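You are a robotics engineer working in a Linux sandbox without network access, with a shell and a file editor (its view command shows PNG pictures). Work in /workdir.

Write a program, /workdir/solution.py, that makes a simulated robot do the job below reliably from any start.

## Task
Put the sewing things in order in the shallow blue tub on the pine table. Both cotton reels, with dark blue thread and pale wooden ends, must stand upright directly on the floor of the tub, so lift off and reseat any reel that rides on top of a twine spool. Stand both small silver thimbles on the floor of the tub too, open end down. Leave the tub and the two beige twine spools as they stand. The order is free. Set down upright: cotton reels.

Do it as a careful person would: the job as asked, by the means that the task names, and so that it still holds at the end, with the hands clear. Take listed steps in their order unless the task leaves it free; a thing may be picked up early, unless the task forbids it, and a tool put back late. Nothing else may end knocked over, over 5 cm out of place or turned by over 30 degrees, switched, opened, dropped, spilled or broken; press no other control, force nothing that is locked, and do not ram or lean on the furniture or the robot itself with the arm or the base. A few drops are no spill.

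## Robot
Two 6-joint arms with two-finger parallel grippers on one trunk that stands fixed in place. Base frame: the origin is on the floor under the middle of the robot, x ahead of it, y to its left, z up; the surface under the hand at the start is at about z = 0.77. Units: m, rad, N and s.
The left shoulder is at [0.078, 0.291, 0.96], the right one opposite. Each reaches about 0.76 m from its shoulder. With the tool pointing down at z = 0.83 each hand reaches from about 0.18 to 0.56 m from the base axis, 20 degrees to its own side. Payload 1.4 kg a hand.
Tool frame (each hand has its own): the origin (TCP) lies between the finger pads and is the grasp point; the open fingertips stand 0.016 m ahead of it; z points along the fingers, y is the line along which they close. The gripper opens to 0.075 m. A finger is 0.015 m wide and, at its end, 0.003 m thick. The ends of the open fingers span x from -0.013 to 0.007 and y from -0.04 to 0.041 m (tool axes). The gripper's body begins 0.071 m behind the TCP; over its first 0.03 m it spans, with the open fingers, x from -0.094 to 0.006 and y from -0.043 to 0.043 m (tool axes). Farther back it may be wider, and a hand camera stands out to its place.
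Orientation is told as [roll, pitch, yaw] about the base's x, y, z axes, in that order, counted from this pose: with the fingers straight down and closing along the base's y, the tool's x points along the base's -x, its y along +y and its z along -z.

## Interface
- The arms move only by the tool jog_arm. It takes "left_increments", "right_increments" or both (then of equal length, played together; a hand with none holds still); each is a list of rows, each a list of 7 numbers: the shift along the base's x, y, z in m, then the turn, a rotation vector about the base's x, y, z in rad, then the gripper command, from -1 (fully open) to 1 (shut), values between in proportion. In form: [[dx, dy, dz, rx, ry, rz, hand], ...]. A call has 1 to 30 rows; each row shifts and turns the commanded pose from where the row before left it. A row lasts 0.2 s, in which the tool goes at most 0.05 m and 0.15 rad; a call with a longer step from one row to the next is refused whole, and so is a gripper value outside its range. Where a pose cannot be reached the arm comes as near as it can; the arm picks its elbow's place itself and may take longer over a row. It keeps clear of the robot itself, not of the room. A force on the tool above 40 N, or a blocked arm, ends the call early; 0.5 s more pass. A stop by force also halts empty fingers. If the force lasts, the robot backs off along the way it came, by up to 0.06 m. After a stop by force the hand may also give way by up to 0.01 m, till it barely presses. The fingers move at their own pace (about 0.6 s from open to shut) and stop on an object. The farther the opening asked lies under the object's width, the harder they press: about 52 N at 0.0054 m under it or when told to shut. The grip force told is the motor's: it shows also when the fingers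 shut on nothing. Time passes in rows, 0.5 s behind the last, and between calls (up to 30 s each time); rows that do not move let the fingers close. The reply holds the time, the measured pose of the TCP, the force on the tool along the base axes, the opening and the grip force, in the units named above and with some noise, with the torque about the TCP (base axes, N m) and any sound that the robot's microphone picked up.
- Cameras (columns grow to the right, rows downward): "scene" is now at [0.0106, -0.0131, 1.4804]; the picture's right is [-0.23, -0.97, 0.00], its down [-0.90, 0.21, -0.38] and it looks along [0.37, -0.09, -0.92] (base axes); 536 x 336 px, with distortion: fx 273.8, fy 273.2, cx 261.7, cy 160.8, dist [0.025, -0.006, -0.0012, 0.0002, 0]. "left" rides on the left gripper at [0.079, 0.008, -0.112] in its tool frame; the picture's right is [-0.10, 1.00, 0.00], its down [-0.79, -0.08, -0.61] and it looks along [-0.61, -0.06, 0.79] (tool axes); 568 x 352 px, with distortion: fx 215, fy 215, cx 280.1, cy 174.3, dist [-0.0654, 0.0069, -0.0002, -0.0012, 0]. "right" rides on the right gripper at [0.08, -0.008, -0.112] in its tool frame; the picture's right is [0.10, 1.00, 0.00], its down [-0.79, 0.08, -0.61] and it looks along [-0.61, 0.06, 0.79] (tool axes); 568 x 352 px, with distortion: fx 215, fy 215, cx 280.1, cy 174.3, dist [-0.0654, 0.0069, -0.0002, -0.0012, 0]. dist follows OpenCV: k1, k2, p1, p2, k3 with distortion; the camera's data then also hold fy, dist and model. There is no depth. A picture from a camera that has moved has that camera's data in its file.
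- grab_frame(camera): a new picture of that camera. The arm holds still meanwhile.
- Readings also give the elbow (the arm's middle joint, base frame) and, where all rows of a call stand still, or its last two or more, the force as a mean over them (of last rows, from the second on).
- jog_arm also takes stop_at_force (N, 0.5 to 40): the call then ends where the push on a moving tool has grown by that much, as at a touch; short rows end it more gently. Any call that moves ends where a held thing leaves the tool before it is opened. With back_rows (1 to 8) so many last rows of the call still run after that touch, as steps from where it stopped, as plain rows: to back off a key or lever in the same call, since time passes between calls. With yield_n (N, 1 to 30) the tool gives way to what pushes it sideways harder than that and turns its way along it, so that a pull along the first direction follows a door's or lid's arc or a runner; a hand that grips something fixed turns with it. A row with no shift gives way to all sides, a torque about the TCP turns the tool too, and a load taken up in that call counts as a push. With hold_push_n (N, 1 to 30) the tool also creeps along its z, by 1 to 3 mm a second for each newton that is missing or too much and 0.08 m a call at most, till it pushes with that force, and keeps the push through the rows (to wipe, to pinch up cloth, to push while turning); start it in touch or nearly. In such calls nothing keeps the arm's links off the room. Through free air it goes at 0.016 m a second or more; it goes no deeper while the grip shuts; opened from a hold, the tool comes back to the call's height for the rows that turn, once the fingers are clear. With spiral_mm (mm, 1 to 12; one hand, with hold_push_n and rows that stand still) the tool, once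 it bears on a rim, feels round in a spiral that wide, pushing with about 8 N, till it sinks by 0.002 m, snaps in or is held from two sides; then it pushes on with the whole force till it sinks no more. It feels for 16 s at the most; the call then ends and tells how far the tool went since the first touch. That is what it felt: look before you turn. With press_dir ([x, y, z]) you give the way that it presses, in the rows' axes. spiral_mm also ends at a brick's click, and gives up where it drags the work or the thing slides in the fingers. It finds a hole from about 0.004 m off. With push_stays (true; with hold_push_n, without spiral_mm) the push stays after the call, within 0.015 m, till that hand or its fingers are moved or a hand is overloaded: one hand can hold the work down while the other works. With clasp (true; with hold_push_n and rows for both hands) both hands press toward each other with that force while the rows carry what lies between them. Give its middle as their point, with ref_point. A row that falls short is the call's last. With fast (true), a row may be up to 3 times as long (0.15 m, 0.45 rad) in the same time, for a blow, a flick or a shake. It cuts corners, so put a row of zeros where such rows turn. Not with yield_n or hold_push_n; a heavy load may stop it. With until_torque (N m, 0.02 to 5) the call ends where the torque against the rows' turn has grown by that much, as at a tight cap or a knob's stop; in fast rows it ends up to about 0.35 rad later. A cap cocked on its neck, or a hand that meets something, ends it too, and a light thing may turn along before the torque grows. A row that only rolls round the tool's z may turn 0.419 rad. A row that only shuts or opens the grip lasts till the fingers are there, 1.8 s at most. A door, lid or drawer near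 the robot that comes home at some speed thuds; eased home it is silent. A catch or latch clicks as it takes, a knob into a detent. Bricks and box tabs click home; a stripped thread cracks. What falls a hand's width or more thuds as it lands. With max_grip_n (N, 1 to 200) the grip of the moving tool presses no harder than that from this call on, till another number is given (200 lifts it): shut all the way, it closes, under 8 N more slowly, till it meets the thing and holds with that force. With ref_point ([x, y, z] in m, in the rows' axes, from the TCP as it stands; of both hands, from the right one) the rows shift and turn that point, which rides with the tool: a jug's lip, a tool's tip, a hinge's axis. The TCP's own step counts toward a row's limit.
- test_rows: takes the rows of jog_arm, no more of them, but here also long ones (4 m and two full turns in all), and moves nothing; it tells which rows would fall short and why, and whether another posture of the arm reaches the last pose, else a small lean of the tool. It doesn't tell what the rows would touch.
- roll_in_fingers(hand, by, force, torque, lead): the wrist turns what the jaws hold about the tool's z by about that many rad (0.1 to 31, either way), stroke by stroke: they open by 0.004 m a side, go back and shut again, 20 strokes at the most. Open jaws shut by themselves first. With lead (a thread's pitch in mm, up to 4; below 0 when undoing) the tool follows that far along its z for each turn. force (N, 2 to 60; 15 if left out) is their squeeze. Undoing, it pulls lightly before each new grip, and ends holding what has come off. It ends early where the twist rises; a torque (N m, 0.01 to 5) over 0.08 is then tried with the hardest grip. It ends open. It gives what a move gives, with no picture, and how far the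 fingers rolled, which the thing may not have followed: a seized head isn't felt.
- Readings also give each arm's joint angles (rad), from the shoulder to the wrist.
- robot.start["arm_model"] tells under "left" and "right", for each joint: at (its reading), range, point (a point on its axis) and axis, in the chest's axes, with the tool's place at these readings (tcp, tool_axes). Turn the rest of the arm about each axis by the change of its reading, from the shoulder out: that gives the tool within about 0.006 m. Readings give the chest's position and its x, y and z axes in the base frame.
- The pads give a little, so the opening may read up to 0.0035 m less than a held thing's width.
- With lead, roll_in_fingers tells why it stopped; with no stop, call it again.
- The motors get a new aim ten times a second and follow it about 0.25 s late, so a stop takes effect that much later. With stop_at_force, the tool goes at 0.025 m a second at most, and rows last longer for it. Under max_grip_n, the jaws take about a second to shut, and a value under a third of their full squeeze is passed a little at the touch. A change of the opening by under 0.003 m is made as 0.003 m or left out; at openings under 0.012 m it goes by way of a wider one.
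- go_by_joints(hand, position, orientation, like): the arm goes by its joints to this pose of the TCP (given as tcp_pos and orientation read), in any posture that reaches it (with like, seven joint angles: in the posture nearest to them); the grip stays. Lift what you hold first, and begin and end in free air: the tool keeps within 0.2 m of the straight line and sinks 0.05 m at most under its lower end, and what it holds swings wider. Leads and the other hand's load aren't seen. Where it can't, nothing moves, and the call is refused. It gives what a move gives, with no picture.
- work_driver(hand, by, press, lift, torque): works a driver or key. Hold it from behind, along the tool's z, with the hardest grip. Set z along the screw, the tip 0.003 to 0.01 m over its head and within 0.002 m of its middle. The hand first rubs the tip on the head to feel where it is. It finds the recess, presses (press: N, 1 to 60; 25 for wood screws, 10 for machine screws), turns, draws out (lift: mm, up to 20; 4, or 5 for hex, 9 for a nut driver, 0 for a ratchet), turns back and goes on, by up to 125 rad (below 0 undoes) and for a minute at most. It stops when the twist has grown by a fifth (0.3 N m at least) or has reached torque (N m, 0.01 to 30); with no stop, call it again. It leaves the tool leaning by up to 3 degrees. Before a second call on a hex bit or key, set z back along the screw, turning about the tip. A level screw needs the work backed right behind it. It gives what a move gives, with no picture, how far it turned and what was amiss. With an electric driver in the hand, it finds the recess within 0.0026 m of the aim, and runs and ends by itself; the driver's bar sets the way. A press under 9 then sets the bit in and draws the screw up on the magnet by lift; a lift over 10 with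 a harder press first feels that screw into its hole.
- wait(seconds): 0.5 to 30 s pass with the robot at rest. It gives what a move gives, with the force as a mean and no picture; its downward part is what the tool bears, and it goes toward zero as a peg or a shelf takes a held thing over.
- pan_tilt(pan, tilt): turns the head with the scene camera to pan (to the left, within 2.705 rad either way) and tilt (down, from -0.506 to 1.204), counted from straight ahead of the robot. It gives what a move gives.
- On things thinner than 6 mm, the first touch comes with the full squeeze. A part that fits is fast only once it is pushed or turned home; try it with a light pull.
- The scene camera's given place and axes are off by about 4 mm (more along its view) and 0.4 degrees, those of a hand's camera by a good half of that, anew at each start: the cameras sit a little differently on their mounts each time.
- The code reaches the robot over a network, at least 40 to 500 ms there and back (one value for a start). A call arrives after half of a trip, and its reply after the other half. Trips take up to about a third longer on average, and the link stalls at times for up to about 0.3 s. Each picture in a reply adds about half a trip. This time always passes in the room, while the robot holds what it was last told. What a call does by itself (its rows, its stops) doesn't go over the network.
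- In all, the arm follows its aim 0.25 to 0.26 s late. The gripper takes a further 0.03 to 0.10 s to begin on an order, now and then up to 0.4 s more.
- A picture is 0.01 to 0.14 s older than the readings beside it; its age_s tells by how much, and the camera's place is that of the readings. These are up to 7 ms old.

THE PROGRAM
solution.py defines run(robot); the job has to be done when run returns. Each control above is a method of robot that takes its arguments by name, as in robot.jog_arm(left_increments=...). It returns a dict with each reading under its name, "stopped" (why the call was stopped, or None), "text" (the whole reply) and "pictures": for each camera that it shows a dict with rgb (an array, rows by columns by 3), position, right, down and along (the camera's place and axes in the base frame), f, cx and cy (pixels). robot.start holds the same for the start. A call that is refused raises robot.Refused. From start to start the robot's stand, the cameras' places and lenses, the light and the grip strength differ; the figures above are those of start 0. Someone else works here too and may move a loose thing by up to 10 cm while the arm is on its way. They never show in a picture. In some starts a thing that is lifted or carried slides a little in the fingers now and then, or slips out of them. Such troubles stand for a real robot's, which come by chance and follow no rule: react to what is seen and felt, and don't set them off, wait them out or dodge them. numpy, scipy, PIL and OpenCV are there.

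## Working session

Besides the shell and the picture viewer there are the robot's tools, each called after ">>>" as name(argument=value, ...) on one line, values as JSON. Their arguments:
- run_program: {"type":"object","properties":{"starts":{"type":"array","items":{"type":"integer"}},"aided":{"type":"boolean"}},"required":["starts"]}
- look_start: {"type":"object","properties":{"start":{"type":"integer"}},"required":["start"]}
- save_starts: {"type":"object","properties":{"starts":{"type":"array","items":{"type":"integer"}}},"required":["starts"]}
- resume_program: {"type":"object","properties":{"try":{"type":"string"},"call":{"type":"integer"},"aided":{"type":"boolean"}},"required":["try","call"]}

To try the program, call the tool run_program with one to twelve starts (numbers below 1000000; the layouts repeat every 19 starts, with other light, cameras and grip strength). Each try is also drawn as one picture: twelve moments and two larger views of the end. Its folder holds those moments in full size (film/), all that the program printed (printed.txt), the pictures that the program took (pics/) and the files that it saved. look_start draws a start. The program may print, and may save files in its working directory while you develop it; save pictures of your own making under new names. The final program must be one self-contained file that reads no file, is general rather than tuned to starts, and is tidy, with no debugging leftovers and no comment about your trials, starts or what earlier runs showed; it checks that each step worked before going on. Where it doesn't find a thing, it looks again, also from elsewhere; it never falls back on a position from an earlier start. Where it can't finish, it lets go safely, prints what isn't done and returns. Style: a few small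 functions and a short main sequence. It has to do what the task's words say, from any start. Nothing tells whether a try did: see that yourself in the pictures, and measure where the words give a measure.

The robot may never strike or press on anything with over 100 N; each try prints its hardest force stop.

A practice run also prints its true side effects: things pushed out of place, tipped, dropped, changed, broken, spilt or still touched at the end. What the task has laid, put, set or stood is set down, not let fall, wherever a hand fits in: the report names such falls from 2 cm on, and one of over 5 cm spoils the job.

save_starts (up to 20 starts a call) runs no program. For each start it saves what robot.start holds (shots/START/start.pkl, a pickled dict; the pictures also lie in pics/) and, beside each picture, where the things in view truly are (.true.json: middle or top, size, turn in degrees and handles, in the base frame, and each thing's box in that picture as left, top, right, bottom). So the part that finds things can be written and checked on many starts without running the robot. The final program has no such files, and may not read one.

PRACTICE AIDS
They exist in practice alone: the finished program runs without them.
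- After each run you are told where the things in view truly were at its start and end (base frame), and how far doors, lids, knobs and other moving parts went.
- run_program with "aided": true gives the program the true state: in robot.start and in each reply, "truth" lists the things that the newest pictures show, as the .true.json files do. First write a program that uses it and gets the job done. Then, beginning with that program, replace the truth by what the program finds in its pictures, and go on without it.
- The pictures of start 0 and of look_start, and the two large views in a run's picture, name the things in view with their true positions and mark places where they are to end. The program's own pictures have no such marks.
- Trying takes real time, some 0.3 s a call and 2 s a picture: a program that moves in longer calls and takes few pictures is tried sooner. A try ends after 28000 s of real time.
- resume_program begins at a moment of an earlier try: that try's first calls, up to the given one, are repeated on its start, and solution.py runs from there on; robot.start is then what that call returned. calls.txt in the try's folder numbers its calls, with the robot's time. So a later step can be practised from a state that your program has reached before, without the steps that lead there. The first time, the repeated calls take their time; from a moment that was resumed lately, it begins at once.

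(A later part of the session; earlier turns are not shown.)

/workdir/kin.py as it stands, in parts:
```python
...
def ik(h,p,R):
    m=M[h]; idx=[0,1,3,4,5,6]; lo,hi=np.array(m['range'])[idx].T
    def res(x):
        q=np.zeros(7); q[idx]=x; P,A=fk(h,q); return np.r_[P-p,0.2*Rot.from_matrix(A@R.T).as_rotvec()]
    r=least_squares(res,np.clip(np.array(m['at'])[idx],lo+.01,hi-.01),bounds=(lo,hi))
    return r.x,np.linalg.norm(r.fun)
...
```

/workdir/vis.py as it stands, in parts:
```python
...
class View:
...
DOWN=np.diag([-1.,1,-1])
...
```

View /workdir/view/a.png

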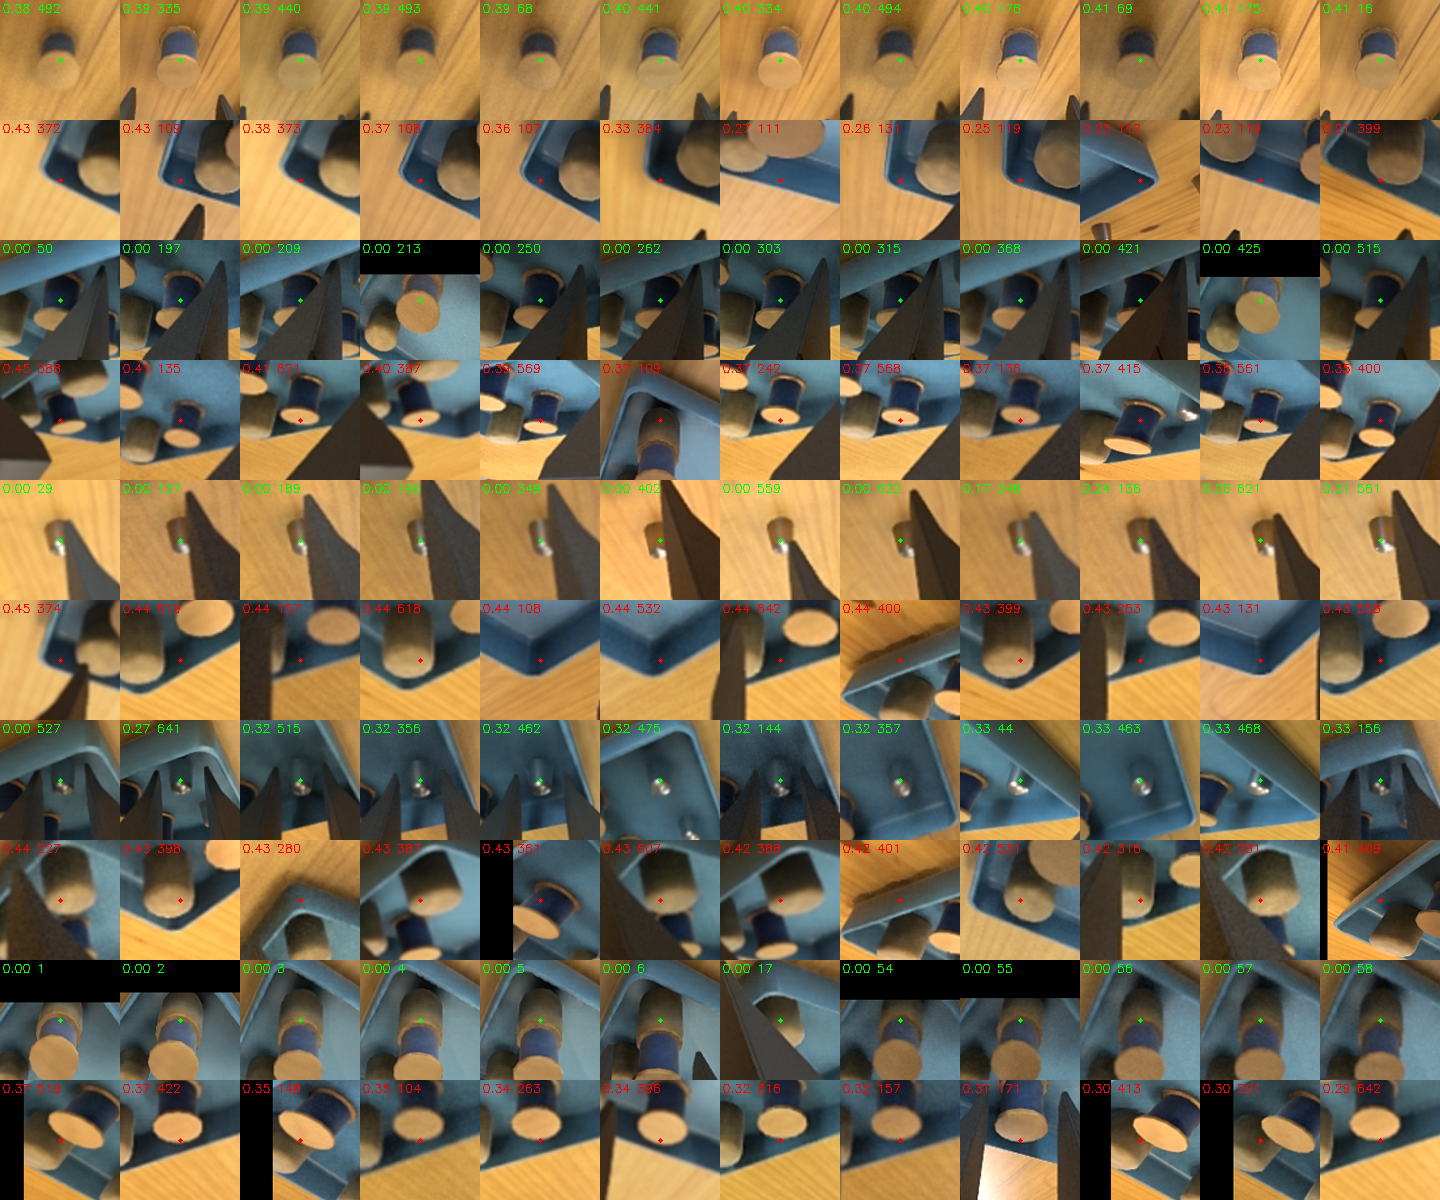

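```bash
cd /workdir && python3 - <<'E'
import pickle,numpy as np
from vis import *
np.set_printoptions(suppress=True,precision=2,linewidth=200)
S=pickle.load(open('set1.pkl','rb'))
from collections import defaultdict
D=defaultdict(list)
for d in S:
    if d['cam']!='scene':
        v=View(d['pic']); R=d['raw_rot']@DOWN; D[d['run'],d['cam']].append((v.eye-d['raw_pos'])@R*1000)
E=np.vstack([np.array(v)-np.median(v,0) for v in D.values()]); print('creep',np.percentile(np.linalg.norm(E,axis=1),[50,90,99,100]))
# joint lag
import kin
from scipy.spatial.transform import Rotation as Rot
for run in ('runs/007_start3','runs/007_start8'):
  L=pickle.load(open(run+'/log.pkl','rb')); r0=L[0][2]; s='right'
  p=np.array(r0[s+'_tcp_pos']); R=Rot.from_euler('xyz',r0[s+'_orientation']).as_matrix(); qp=np.array(r0[s+'_joint angles'])[[0,1,3,4,5,6]]; cp=qp
  for i,(n,kw,r) in enumerate(L[:70]):
    if n=='jog_arm' and s+'_increments' in kw:
        for row in kw[s+'_increments']: p=p+row[:3]; R=Rot.from_rotvec(row[3:6]).as_matrix()@R
        qc,e=kin.ik(s,p,R@kin.DOWN); q=np.array(r[s+'_joint angles'])[[0,1,3,4,5,6]]
        print(i,'dcmd',(qc-cp)*57.3,'lag',(qc-q)*57.3,'pos lag',(p-r[s+'_tcp_pos'])*1000); qp=q; cp=qc
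E
```

```text
creep [0.27 0.46 0.76 1.23]
3 dcmd [ 0.05 -0.07  0.01 -0.    0.08 -0.07] lag [ 0.05 -0.07  0.01 -0.    0.08 -0.07] pos lag [ 0.  -0.1  0. ]
4 dcmd [-43.46 -14.97  14.21   1.21   0.53 -43.35] lag [-0.21 -0.49  0.01  0.   -0.01 -0.44] pos lag [-0.8 -1.   1.4]
7 dcmd [ 49.45  31.57 -21.13 -35.44  -0.    12.81] lag [ 0.25  0.54 -0.61 -0.03  0.21 -0.41] pos lag [ 1.35  2.77 -0.6 ]
9 dcmd [ 2.01 -1.67  4.97 -6.48  1.96 -0.89] lag [ 0.25 -1.01  0.47 -0.6   0.68 -0.38] pos lag [0.96 0.62 5.87]
11 dcmd [-2.25 -3.15  0.39 10.1   4.5  13.97] lag [-0.23 -0.84  0.05  0.5   0.08  0.07] pos lag [ 0.39 -2.46  5.58]
13 dcmd [-0.58  0.69  0.69 -1.04 -0.49 -0.48] lag [-0.29 -0.15  0.11 -0.14 -0.35 -0.3 ] pos lag [ 1.2  -1.24  0.59]
15 dcmd [-0.1   1.29  2.89 -4.08 -0.14 -0.09] lag [-0.11  1.02 -0.38  0.36 -0.21 -0.21] pos lag [-0.16 -0.64 -5.49]
17 dcmd [-0.14  1.98  1.25 -2.32 -0.37 -0.32] lag [-0.25  0.71 -0.11  0.21 -0.24 -0.18] pos lag [-0.58 -1.54 -4.7 ]
18 dcmd [-0.06  0.78  1.76 -2.59  0.04  0.1 ] lag [-0.2   0.58  0.05  0.02 -0.2  -0.02] pos lag [-0.69 -1.93 -4.41]
19 dcmd [-0.06  0.52  1.38 -2.14 -0.03  0.1 ] lag [-0.25  0.58 -0.    0.   -0.34 -0.21] pos lag [-0.2  -1.83 -4.31]
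21 dcmd [0. 0. 0. 0. 0. 0.] lag [-0.25  0.58 -0.4   0.52 -0.23 -0.09] pos lag [-0.3  -1.93 -3.01]
23 dcmd [ 0.11 -2.69 -2.52  4.41 -0.26 -0.23] lag [-0.14 -0.91 -0.8   0.52 -0.31 -0.32] pos lag [3.2 2.1 9.6]
25 dcmd [  0.63  18.36 -30.57  12.22  -0.22  -0.08] lag [ 0.09  0.84 -1.06  0.82 -0.42 -0.01] pos lag [-0.95  1.9  -2.4 ]
27 dcmd [ 1.01  1.46  4.04 -5.34  1.47  0.93] lag [ 0.19  0.69 -0.22 -0.11  0.08  0.12] pos lag [-0.82  1.04 -5.08]
29 dcmd [ 0.38  1.58  0.48 -1.48  0.37  0.26] lag [ 0.17  0.78 -0.37  0.01  0.22  0.27] pos lag [-0.19  1.25 -4.58]
30 dcmd [ 0.05  0.89  1.1  -2.1   0.26  0.17] lag [ 0.22  0.87 -0.25  0.03  0.48  0.32] pos lag [-1.26  0.26 -6.17]
31 dcmd [ 0.05  0.7   0.94 -1.35  0.22  0.09] lag [ 0.21  0.77  0.18 -0.34  0.42  0.13] pos lag [-1.73 -0.54 -7.27]
33 dcmd [0. 0. 0. 0. 0. 0.] lag [ 0.21  0.72  0.01 -0.23  0.42  0.25] pos lag [-1.33  0.16 -6.17]
35 dcmd [ -0.33  -4.95 -11.36  15.69  -0.76  -0.36] lag [-0.06 -0.69 -1.27  0.73 -0.23 -0.  ] pos lag [ 2.1   2.5  10.76]
36 dcmd [0. 0. 0. 0. 0. 0.] lag [ 0.05 -0.57 -1.27  0.73 -0.06 -0.  ] pos lag [ 2.2   2.6  10.76]
38 dcmd [-0.1   0.41 -1.11  1.82 -0.07 -0.03] lag [-0.05 -0.16 -0.6   0.54 -0.13 -0.03] pos lag [0.3 0.5 4.3]
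39 dcmd [-47.9  -52.91  48.95  19.13  -7.14 -25.47] lag [-0.04 -0.35 -0.41  0.08 -0.39 -0.11] pos lag [1.51 0.53 3.  ]
41 dcmd [ 36.91  12.51  11.25 -41.1    5.77  22.09] lag [-0.03  0.58 -0.27  0.12 -0.   -0.25] pos lag [ 0.69 -0.08 -1.6 ]
43 dcmd [-0.43  4.15  3.32 -6.59  0.31 -0.65] lag [-0.29  0.21  0.24  0.12 -0.09 -0.68] pos lag [-1.41 -2.96 -2.35]
45 dcmd [-0.28  2.51  1.95 -4.25 -0.25 -0.24] lag [-0.57  0.31  0.01  0.28 -0.34 -0.74] pos lag [-0.74 -3.08 -2.16]
47 dcmd [-0.63  2.22  1.17 -2.77 -0.4  -0.72] lag [-0.57  0.41  0.09  0.2  -0.63 -0.83] pos lag [-1.09 -2.5  -2.56]
48 dcmd [-0.02  2.01  1.06 -2.95 -0.32 -0.16] lag [-0.43  0.36  0.23 -0.16 -0.55 -0.7 ] pos lag [-1.13 -1.71 -2.77]
49 dcmd [ 0.12  1.26  1.02 -2.6   0.04  0.22] lag [-0.31  0.3  -0.07  0.21 -0.33 -0.48] pos lag [-0.78 -1.63 -1.77]
51 dcmd [0. 0. 0. 0. 0. 0.] lag [-0.31  0.3  -0.07  0.21 -0.33 -0.48] pos lag [-0.78 -1.63 -1.67]
53 dcmd [ 0.36 -8.16 -6.2  14.05  0.46  0.54] lag [ 0.05 -0.52 -0.94  0.57  0.13  0.17] pos lag [3.7 1.7 6.4]
55 dcmd [ 15.61  26.59 -38.94  13.21   2.38   5.44] lag [ 0.07  0.51 -0.51  0.31  0.16 -0.18] pos lag [ 0.39 -0.   -2.3 ]
57 dcmd [ 0.48  1.35  3.77 -5.71 -0.44  0.66] lag [ 0.04  0.49  0.28 -0.24 -0.22  0.08] pos lag [-2.19 -0.16 -4.96]
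59 dcmd [ 0.07  1.06  1.9  -2.85 -0.43  0.08] lag [-0.06  0.34  0.68 -0.57 -0.31 -0.18] pos lag [-1.7  -1.37 -5.35]
60 dcmd [-0.16  1.03  1.32 -2.43 -0.09 -0.28] lag [-0.11  0.45  0.4  -0.42 -0.4  -0.46] pos lag [-1.61 -1.29 -5.44]
61 dcmd [ 0.03  0.85  0.54 -1.39  0.02 -0.2 ] lag [-0.08  0.62  0.54 -0.27 -0.2  -0.32] pos lag [-2.52 -2.2  -6.63]
63 dcmd [0. 0. 0. 0. 0. 0.] lag [-0.08  0.5   0.43 -0.27 -0.32 -0.43] pos lag [-2.02 -2.6  -6.43]
65 dcmd [  0.11  -6.49 -10.13  15.99   0.24   0.55] lag [ 0.03 -0.88 -0.82  0.71 -0.08  0.  ] pos lag [ 1.    1.8  10.01]
66 dcmd [0. 0. 0. 0. 0. 0.] lag [ 0.09 -0.88 -0.08  0.08 -0.08  0.12] pos lag [0.5  1.3  7.01]
68 dcmd [-0.05  0.51 -1.17  1.52  0.04 -0.11] lag [ 0.03 -0.37 -0.79  0.74  0.08  0.01] pos lag [0.8  1.5  6.15]
69 dcmd [-52.37 -40.65  28.7   28.18  -7.8  -27.7 ] lag [-0.3  -0.51 -1.25  1.02 -0.45 -0.41] pos lag [ 0.83 -0.06  7.05]
3 dcmd [-0.05 -0.03 -0.01  0.04 -0.01  0.01] lag [-0.05 -0.03 -0.01  0.04 -0.01  0.01] pos lag [-0.1  0.1  0. ]
4 dcmd [-54.6  -13.29  23.92 -10.12  -0.29 -54.43] lag [-0.09  0.2  -0.16 -0.29 -0.59 -0.5 ] pos lag [ 2.1  0.5 -0.3]
7 dcmd [ 53.89  39.06 -33.18 -30.89  -0.    12.81] lag [ 0.05  0.76 -0.28 -0.86  0.21 -0.52] pos lag [ 3.32  2.26 -3.5 ]
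9 dcmd [-0.5   4.36 -2.75  2.31  1.5  -2.87] lag [-0.22  0.7  -0.4  -0.1   0.28 -0.59] pos lag [ 3.09 -1.41 -3.15]
11 dcmd [-1.89 -7.31  9.15  1.63  5.92 14.84] lag [-0.33 -0.54  0.04  0.55  0.29  0.56] pos lag [-0.1  -3.15  3.32]
13 dcmd [-0.09 -0.14  1.38 -1.13 -0.27 -0.02] lag [-0.31 -0.56  0.34 -0.29  0.02  0.13] pos lag [ 1.8  -1.71  2.77]
15 dcmd [ 0.03  1.19  2.76 -3.94 -0.04  0.05] lag [-0.28  0.64  0.41 -0.51 -0.02  0.07] pos lag [ 0.46 -2.37 -6.74]
17 dcmd [-0.24  1.55  2.16 -3.21  0.03  0.07] lag [-0.29  0.99  0.04 -0.34  0.01  0.26] pos lag [ 0.84 -2.49 -7.38]
18 dcmd [-0.05  1.3   1.07 -2.17  0.02  0.13] lag [-0.28  1.02  0.08 -0.28  0.04  0.27] pos lag [ 0.11 -2.62 -7.91]
19 dcmd [ 0.05  0.75  1.04 -1.71  0.05  0.11] lag [-0.23  0.86  0.03 -0.5   0.09  0.37] pos lag [ 0.99 -1.75 -6.35]
21 dcmd [0. 0. 0. 0. 0. 0.] lag [-0.11  0.57  0.14 -0.5   0.09  0.32] pos lag [ 0.29 -1.25 -5.05]
23 dcmd [-0.21 -3.23 -1.71  3.85 -1.27 -1.11] lag [-0.21 -1.   -0.07 -0.26 -0.26 -0.33] pos lag [3.  1.  7.4]
25 dcmd [  0.53  21.74 -38.87  17.15   0.32   0.4 ] lag [ 0.03  0.97 -0.15 -0.24 -0.06 -0.1 ] pos lag [-0.21 -0.25 -7.7 ]
27 dcmd [ 0.65  1.74  3.   -4.14  0.97  0.53] lag [ 0.28  1.23 -0.3  -0.14  0.63  0.31] pos lag [-0.81  0.33 -8.36]
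29 dcmd [ 0.45  1.58  1.11 -2.01  0.88  0.63] lag [ 0.33  0.86 -0.22 -0.48  0.42  0.26] pos lag [-0.72  1.44 -7.04]
30 dcmd [ 0.06  0.24  2.04 -2.74 -0.1  -0.04] lag [ 0.16  0.7   0.51 -1.11  0.21  0.22] pos lag [-0.64  0.44 -8.42]
31 dcmd [-0.17  0.33  1.53 -1.97 -0.32 -0.2 ] lag [-0.02  1.03 -0.26 -0.26  0.    0.02] pos lag [-0.66 -0.76 -8.49]
33 dcmd [0. 0. 0. 0. 0. 0.] lag [-0.02  0.97 -0.14 -0.26  0.    0.02] pos lag [-0.66 -0.56 -7.69]
35 dcmd [ -0.05  -2.15 -16.81  18.76  -0.17   0.01] lag [ 0.04 -1.52 -0.45 -0.18 -0.17  0.02] pos lag [ 3.4   3.5  15.65]
36 dcmd [0. 0. 0. 0. 0. 0.] lag [ 0.04 -1.52 -0.45 -0.18 -0.17  0.02] pos lag [ 3.3   3.4  15.35]
38 dcmd [-0.03  3.06 -6.61  5.7   0.06 -0.03] lag [-0.1  -0.12  0.56 -0.22  0.01 -0.01] pos lag [-0.3  -1.   -1.01]
39 dcmd [-50.87 -62.13  73.92   3.94  -2.94 -25.66] lag [ 0.03 -0.54 -1.27 -0.29  0.04 -0.28] pos lag [ 6.34 -1.38  6.59]
41 dcmd [ 41.63  16.73   2.31 -33.9    1.49  22.17] lag [ 0.34  0.55 -0.33 -0.67  0.44  0.4 ] pos lag [ 2.99  3.28 -1.61]
43 dcmd [-0.02  3.15  3.57 -5.86 -0.36  0.03] lag [ 0.27  0.83  0.14 -0.52  0.09  0.44] pos lag [-0.59  1.59 -4.96]
45 dcmd [-0.16  2.25  1.87 -3.95 -0.18 -0.13] lag [-0.01  0.96 -0.11 -0.28 -0.09  0.19] pos lag [-0.71  0.37 -5.16]
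47 dcmd [-0.09  2.61  0.89 -2.81 -0.3   0.18] lag [ 0.08  0.65  0.33 -0.4  -0.11  0.38] pos lag [-1.83  0.28 -5.09]
48 dcmd [ 0.05  1.46  1.35 -2.89 -0.03  0.11] lag [ 0.07  0.85  0.12 -0.6  -0.25  0.32] pos lag [-0.95  0.49 -5.42]
49 dcmd [-0.07  1.37  0.48 -1.96 -0.07 -0.06] lag [-0.    0.9   0.2  -0.72 -0.32  0.26] pos lag [-1.07  0.2  -5.64]
51 dcmd [0. 0. 0. 0. 0. 0.] lag [-0.    0.79  0.2  -0.72 -0.21  0.03] pos lag [-1.17  0.4  -5.54]
53 dcmd [ 0.18 -8.03 -5.49 13.12  0.62 -0.32] lag [ 0.06 -0.71 -0.25 -0.16  0.13 -0.06] pos lag [3.  1.6 5. ]
55 dcmd [ 13.02  30.21 -49.68  20.2    0.41   5.29] lag [ 0.19  0.96 -0.82 -0.01  0.02  0.19] pos lag [ 0.47  2.9  -4.2 ]
57 dcmd [-0.13  0.55  5.12 -6.35  0.49 -0.3 ] lag [ 0.17  0.94 -0.   -0.57  0.39 -0.12] pos lag [ 0.43 -0.03 -7.72]
59 dcmd [-0.02  1.34  1.92 -3.05  0.49 -0.21] lag [ 0.04  0.96 -0.09 -0.42  0.31 -0.21] pos lag [ 0.48 -1.02 -7.6 ]
60 dcmd [-0.13  0.83  1.26 -2.05 -0.15 -0.1 ] lag [ 0.02  1.1  -0.15 -0.29  0.17 -0.19] pos lag [-0.17 -1.32 -7.97]
61 dcmd [-0.02  0.71  0.65 -1.2  -0.16 -0.05] lag [-0.    1.3  -0.02 -0.57  0.01 -0.35] pos lag [ -0.52  -0.91 -10.45]
63 dcmd [0. 0. 0. 0. 0. 0.] lag [-0.    1.24 -0.02 -0.46  0.12 -0.06] pos lag [-0.82 -0.81 -9.05]
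65 dcmd [ -0.11  -5.83 -10.32  15.26  -0.29   0.13] lag [-0.05 -0.69 -0.94  0.48 -0.28  0.06] pos lag [2.   2.2  9.99]
66 dcmd [0. 0. 0. 0. 0. 0.] lag [-0.05 -0.64 -0.94  0.48 -0.11  0.06] pos lag [1.9  2.3  9.89]
68 dcmd [-0.03  0.5  -1.14  1.72  0.04 -0.06] lag [-0.08 -0.31 -0.99  0.48 -0.13  0.01] pos lag [2.2  2.   6.64]
69 dcmd [-54.88 -47.66  47.14  13.51  -2.04 -27.42] lag [-0.12 -0.07 -0.84  0.41 -0.22 -0.36] pos lag [ 1.52 -0.56  3.24]
```

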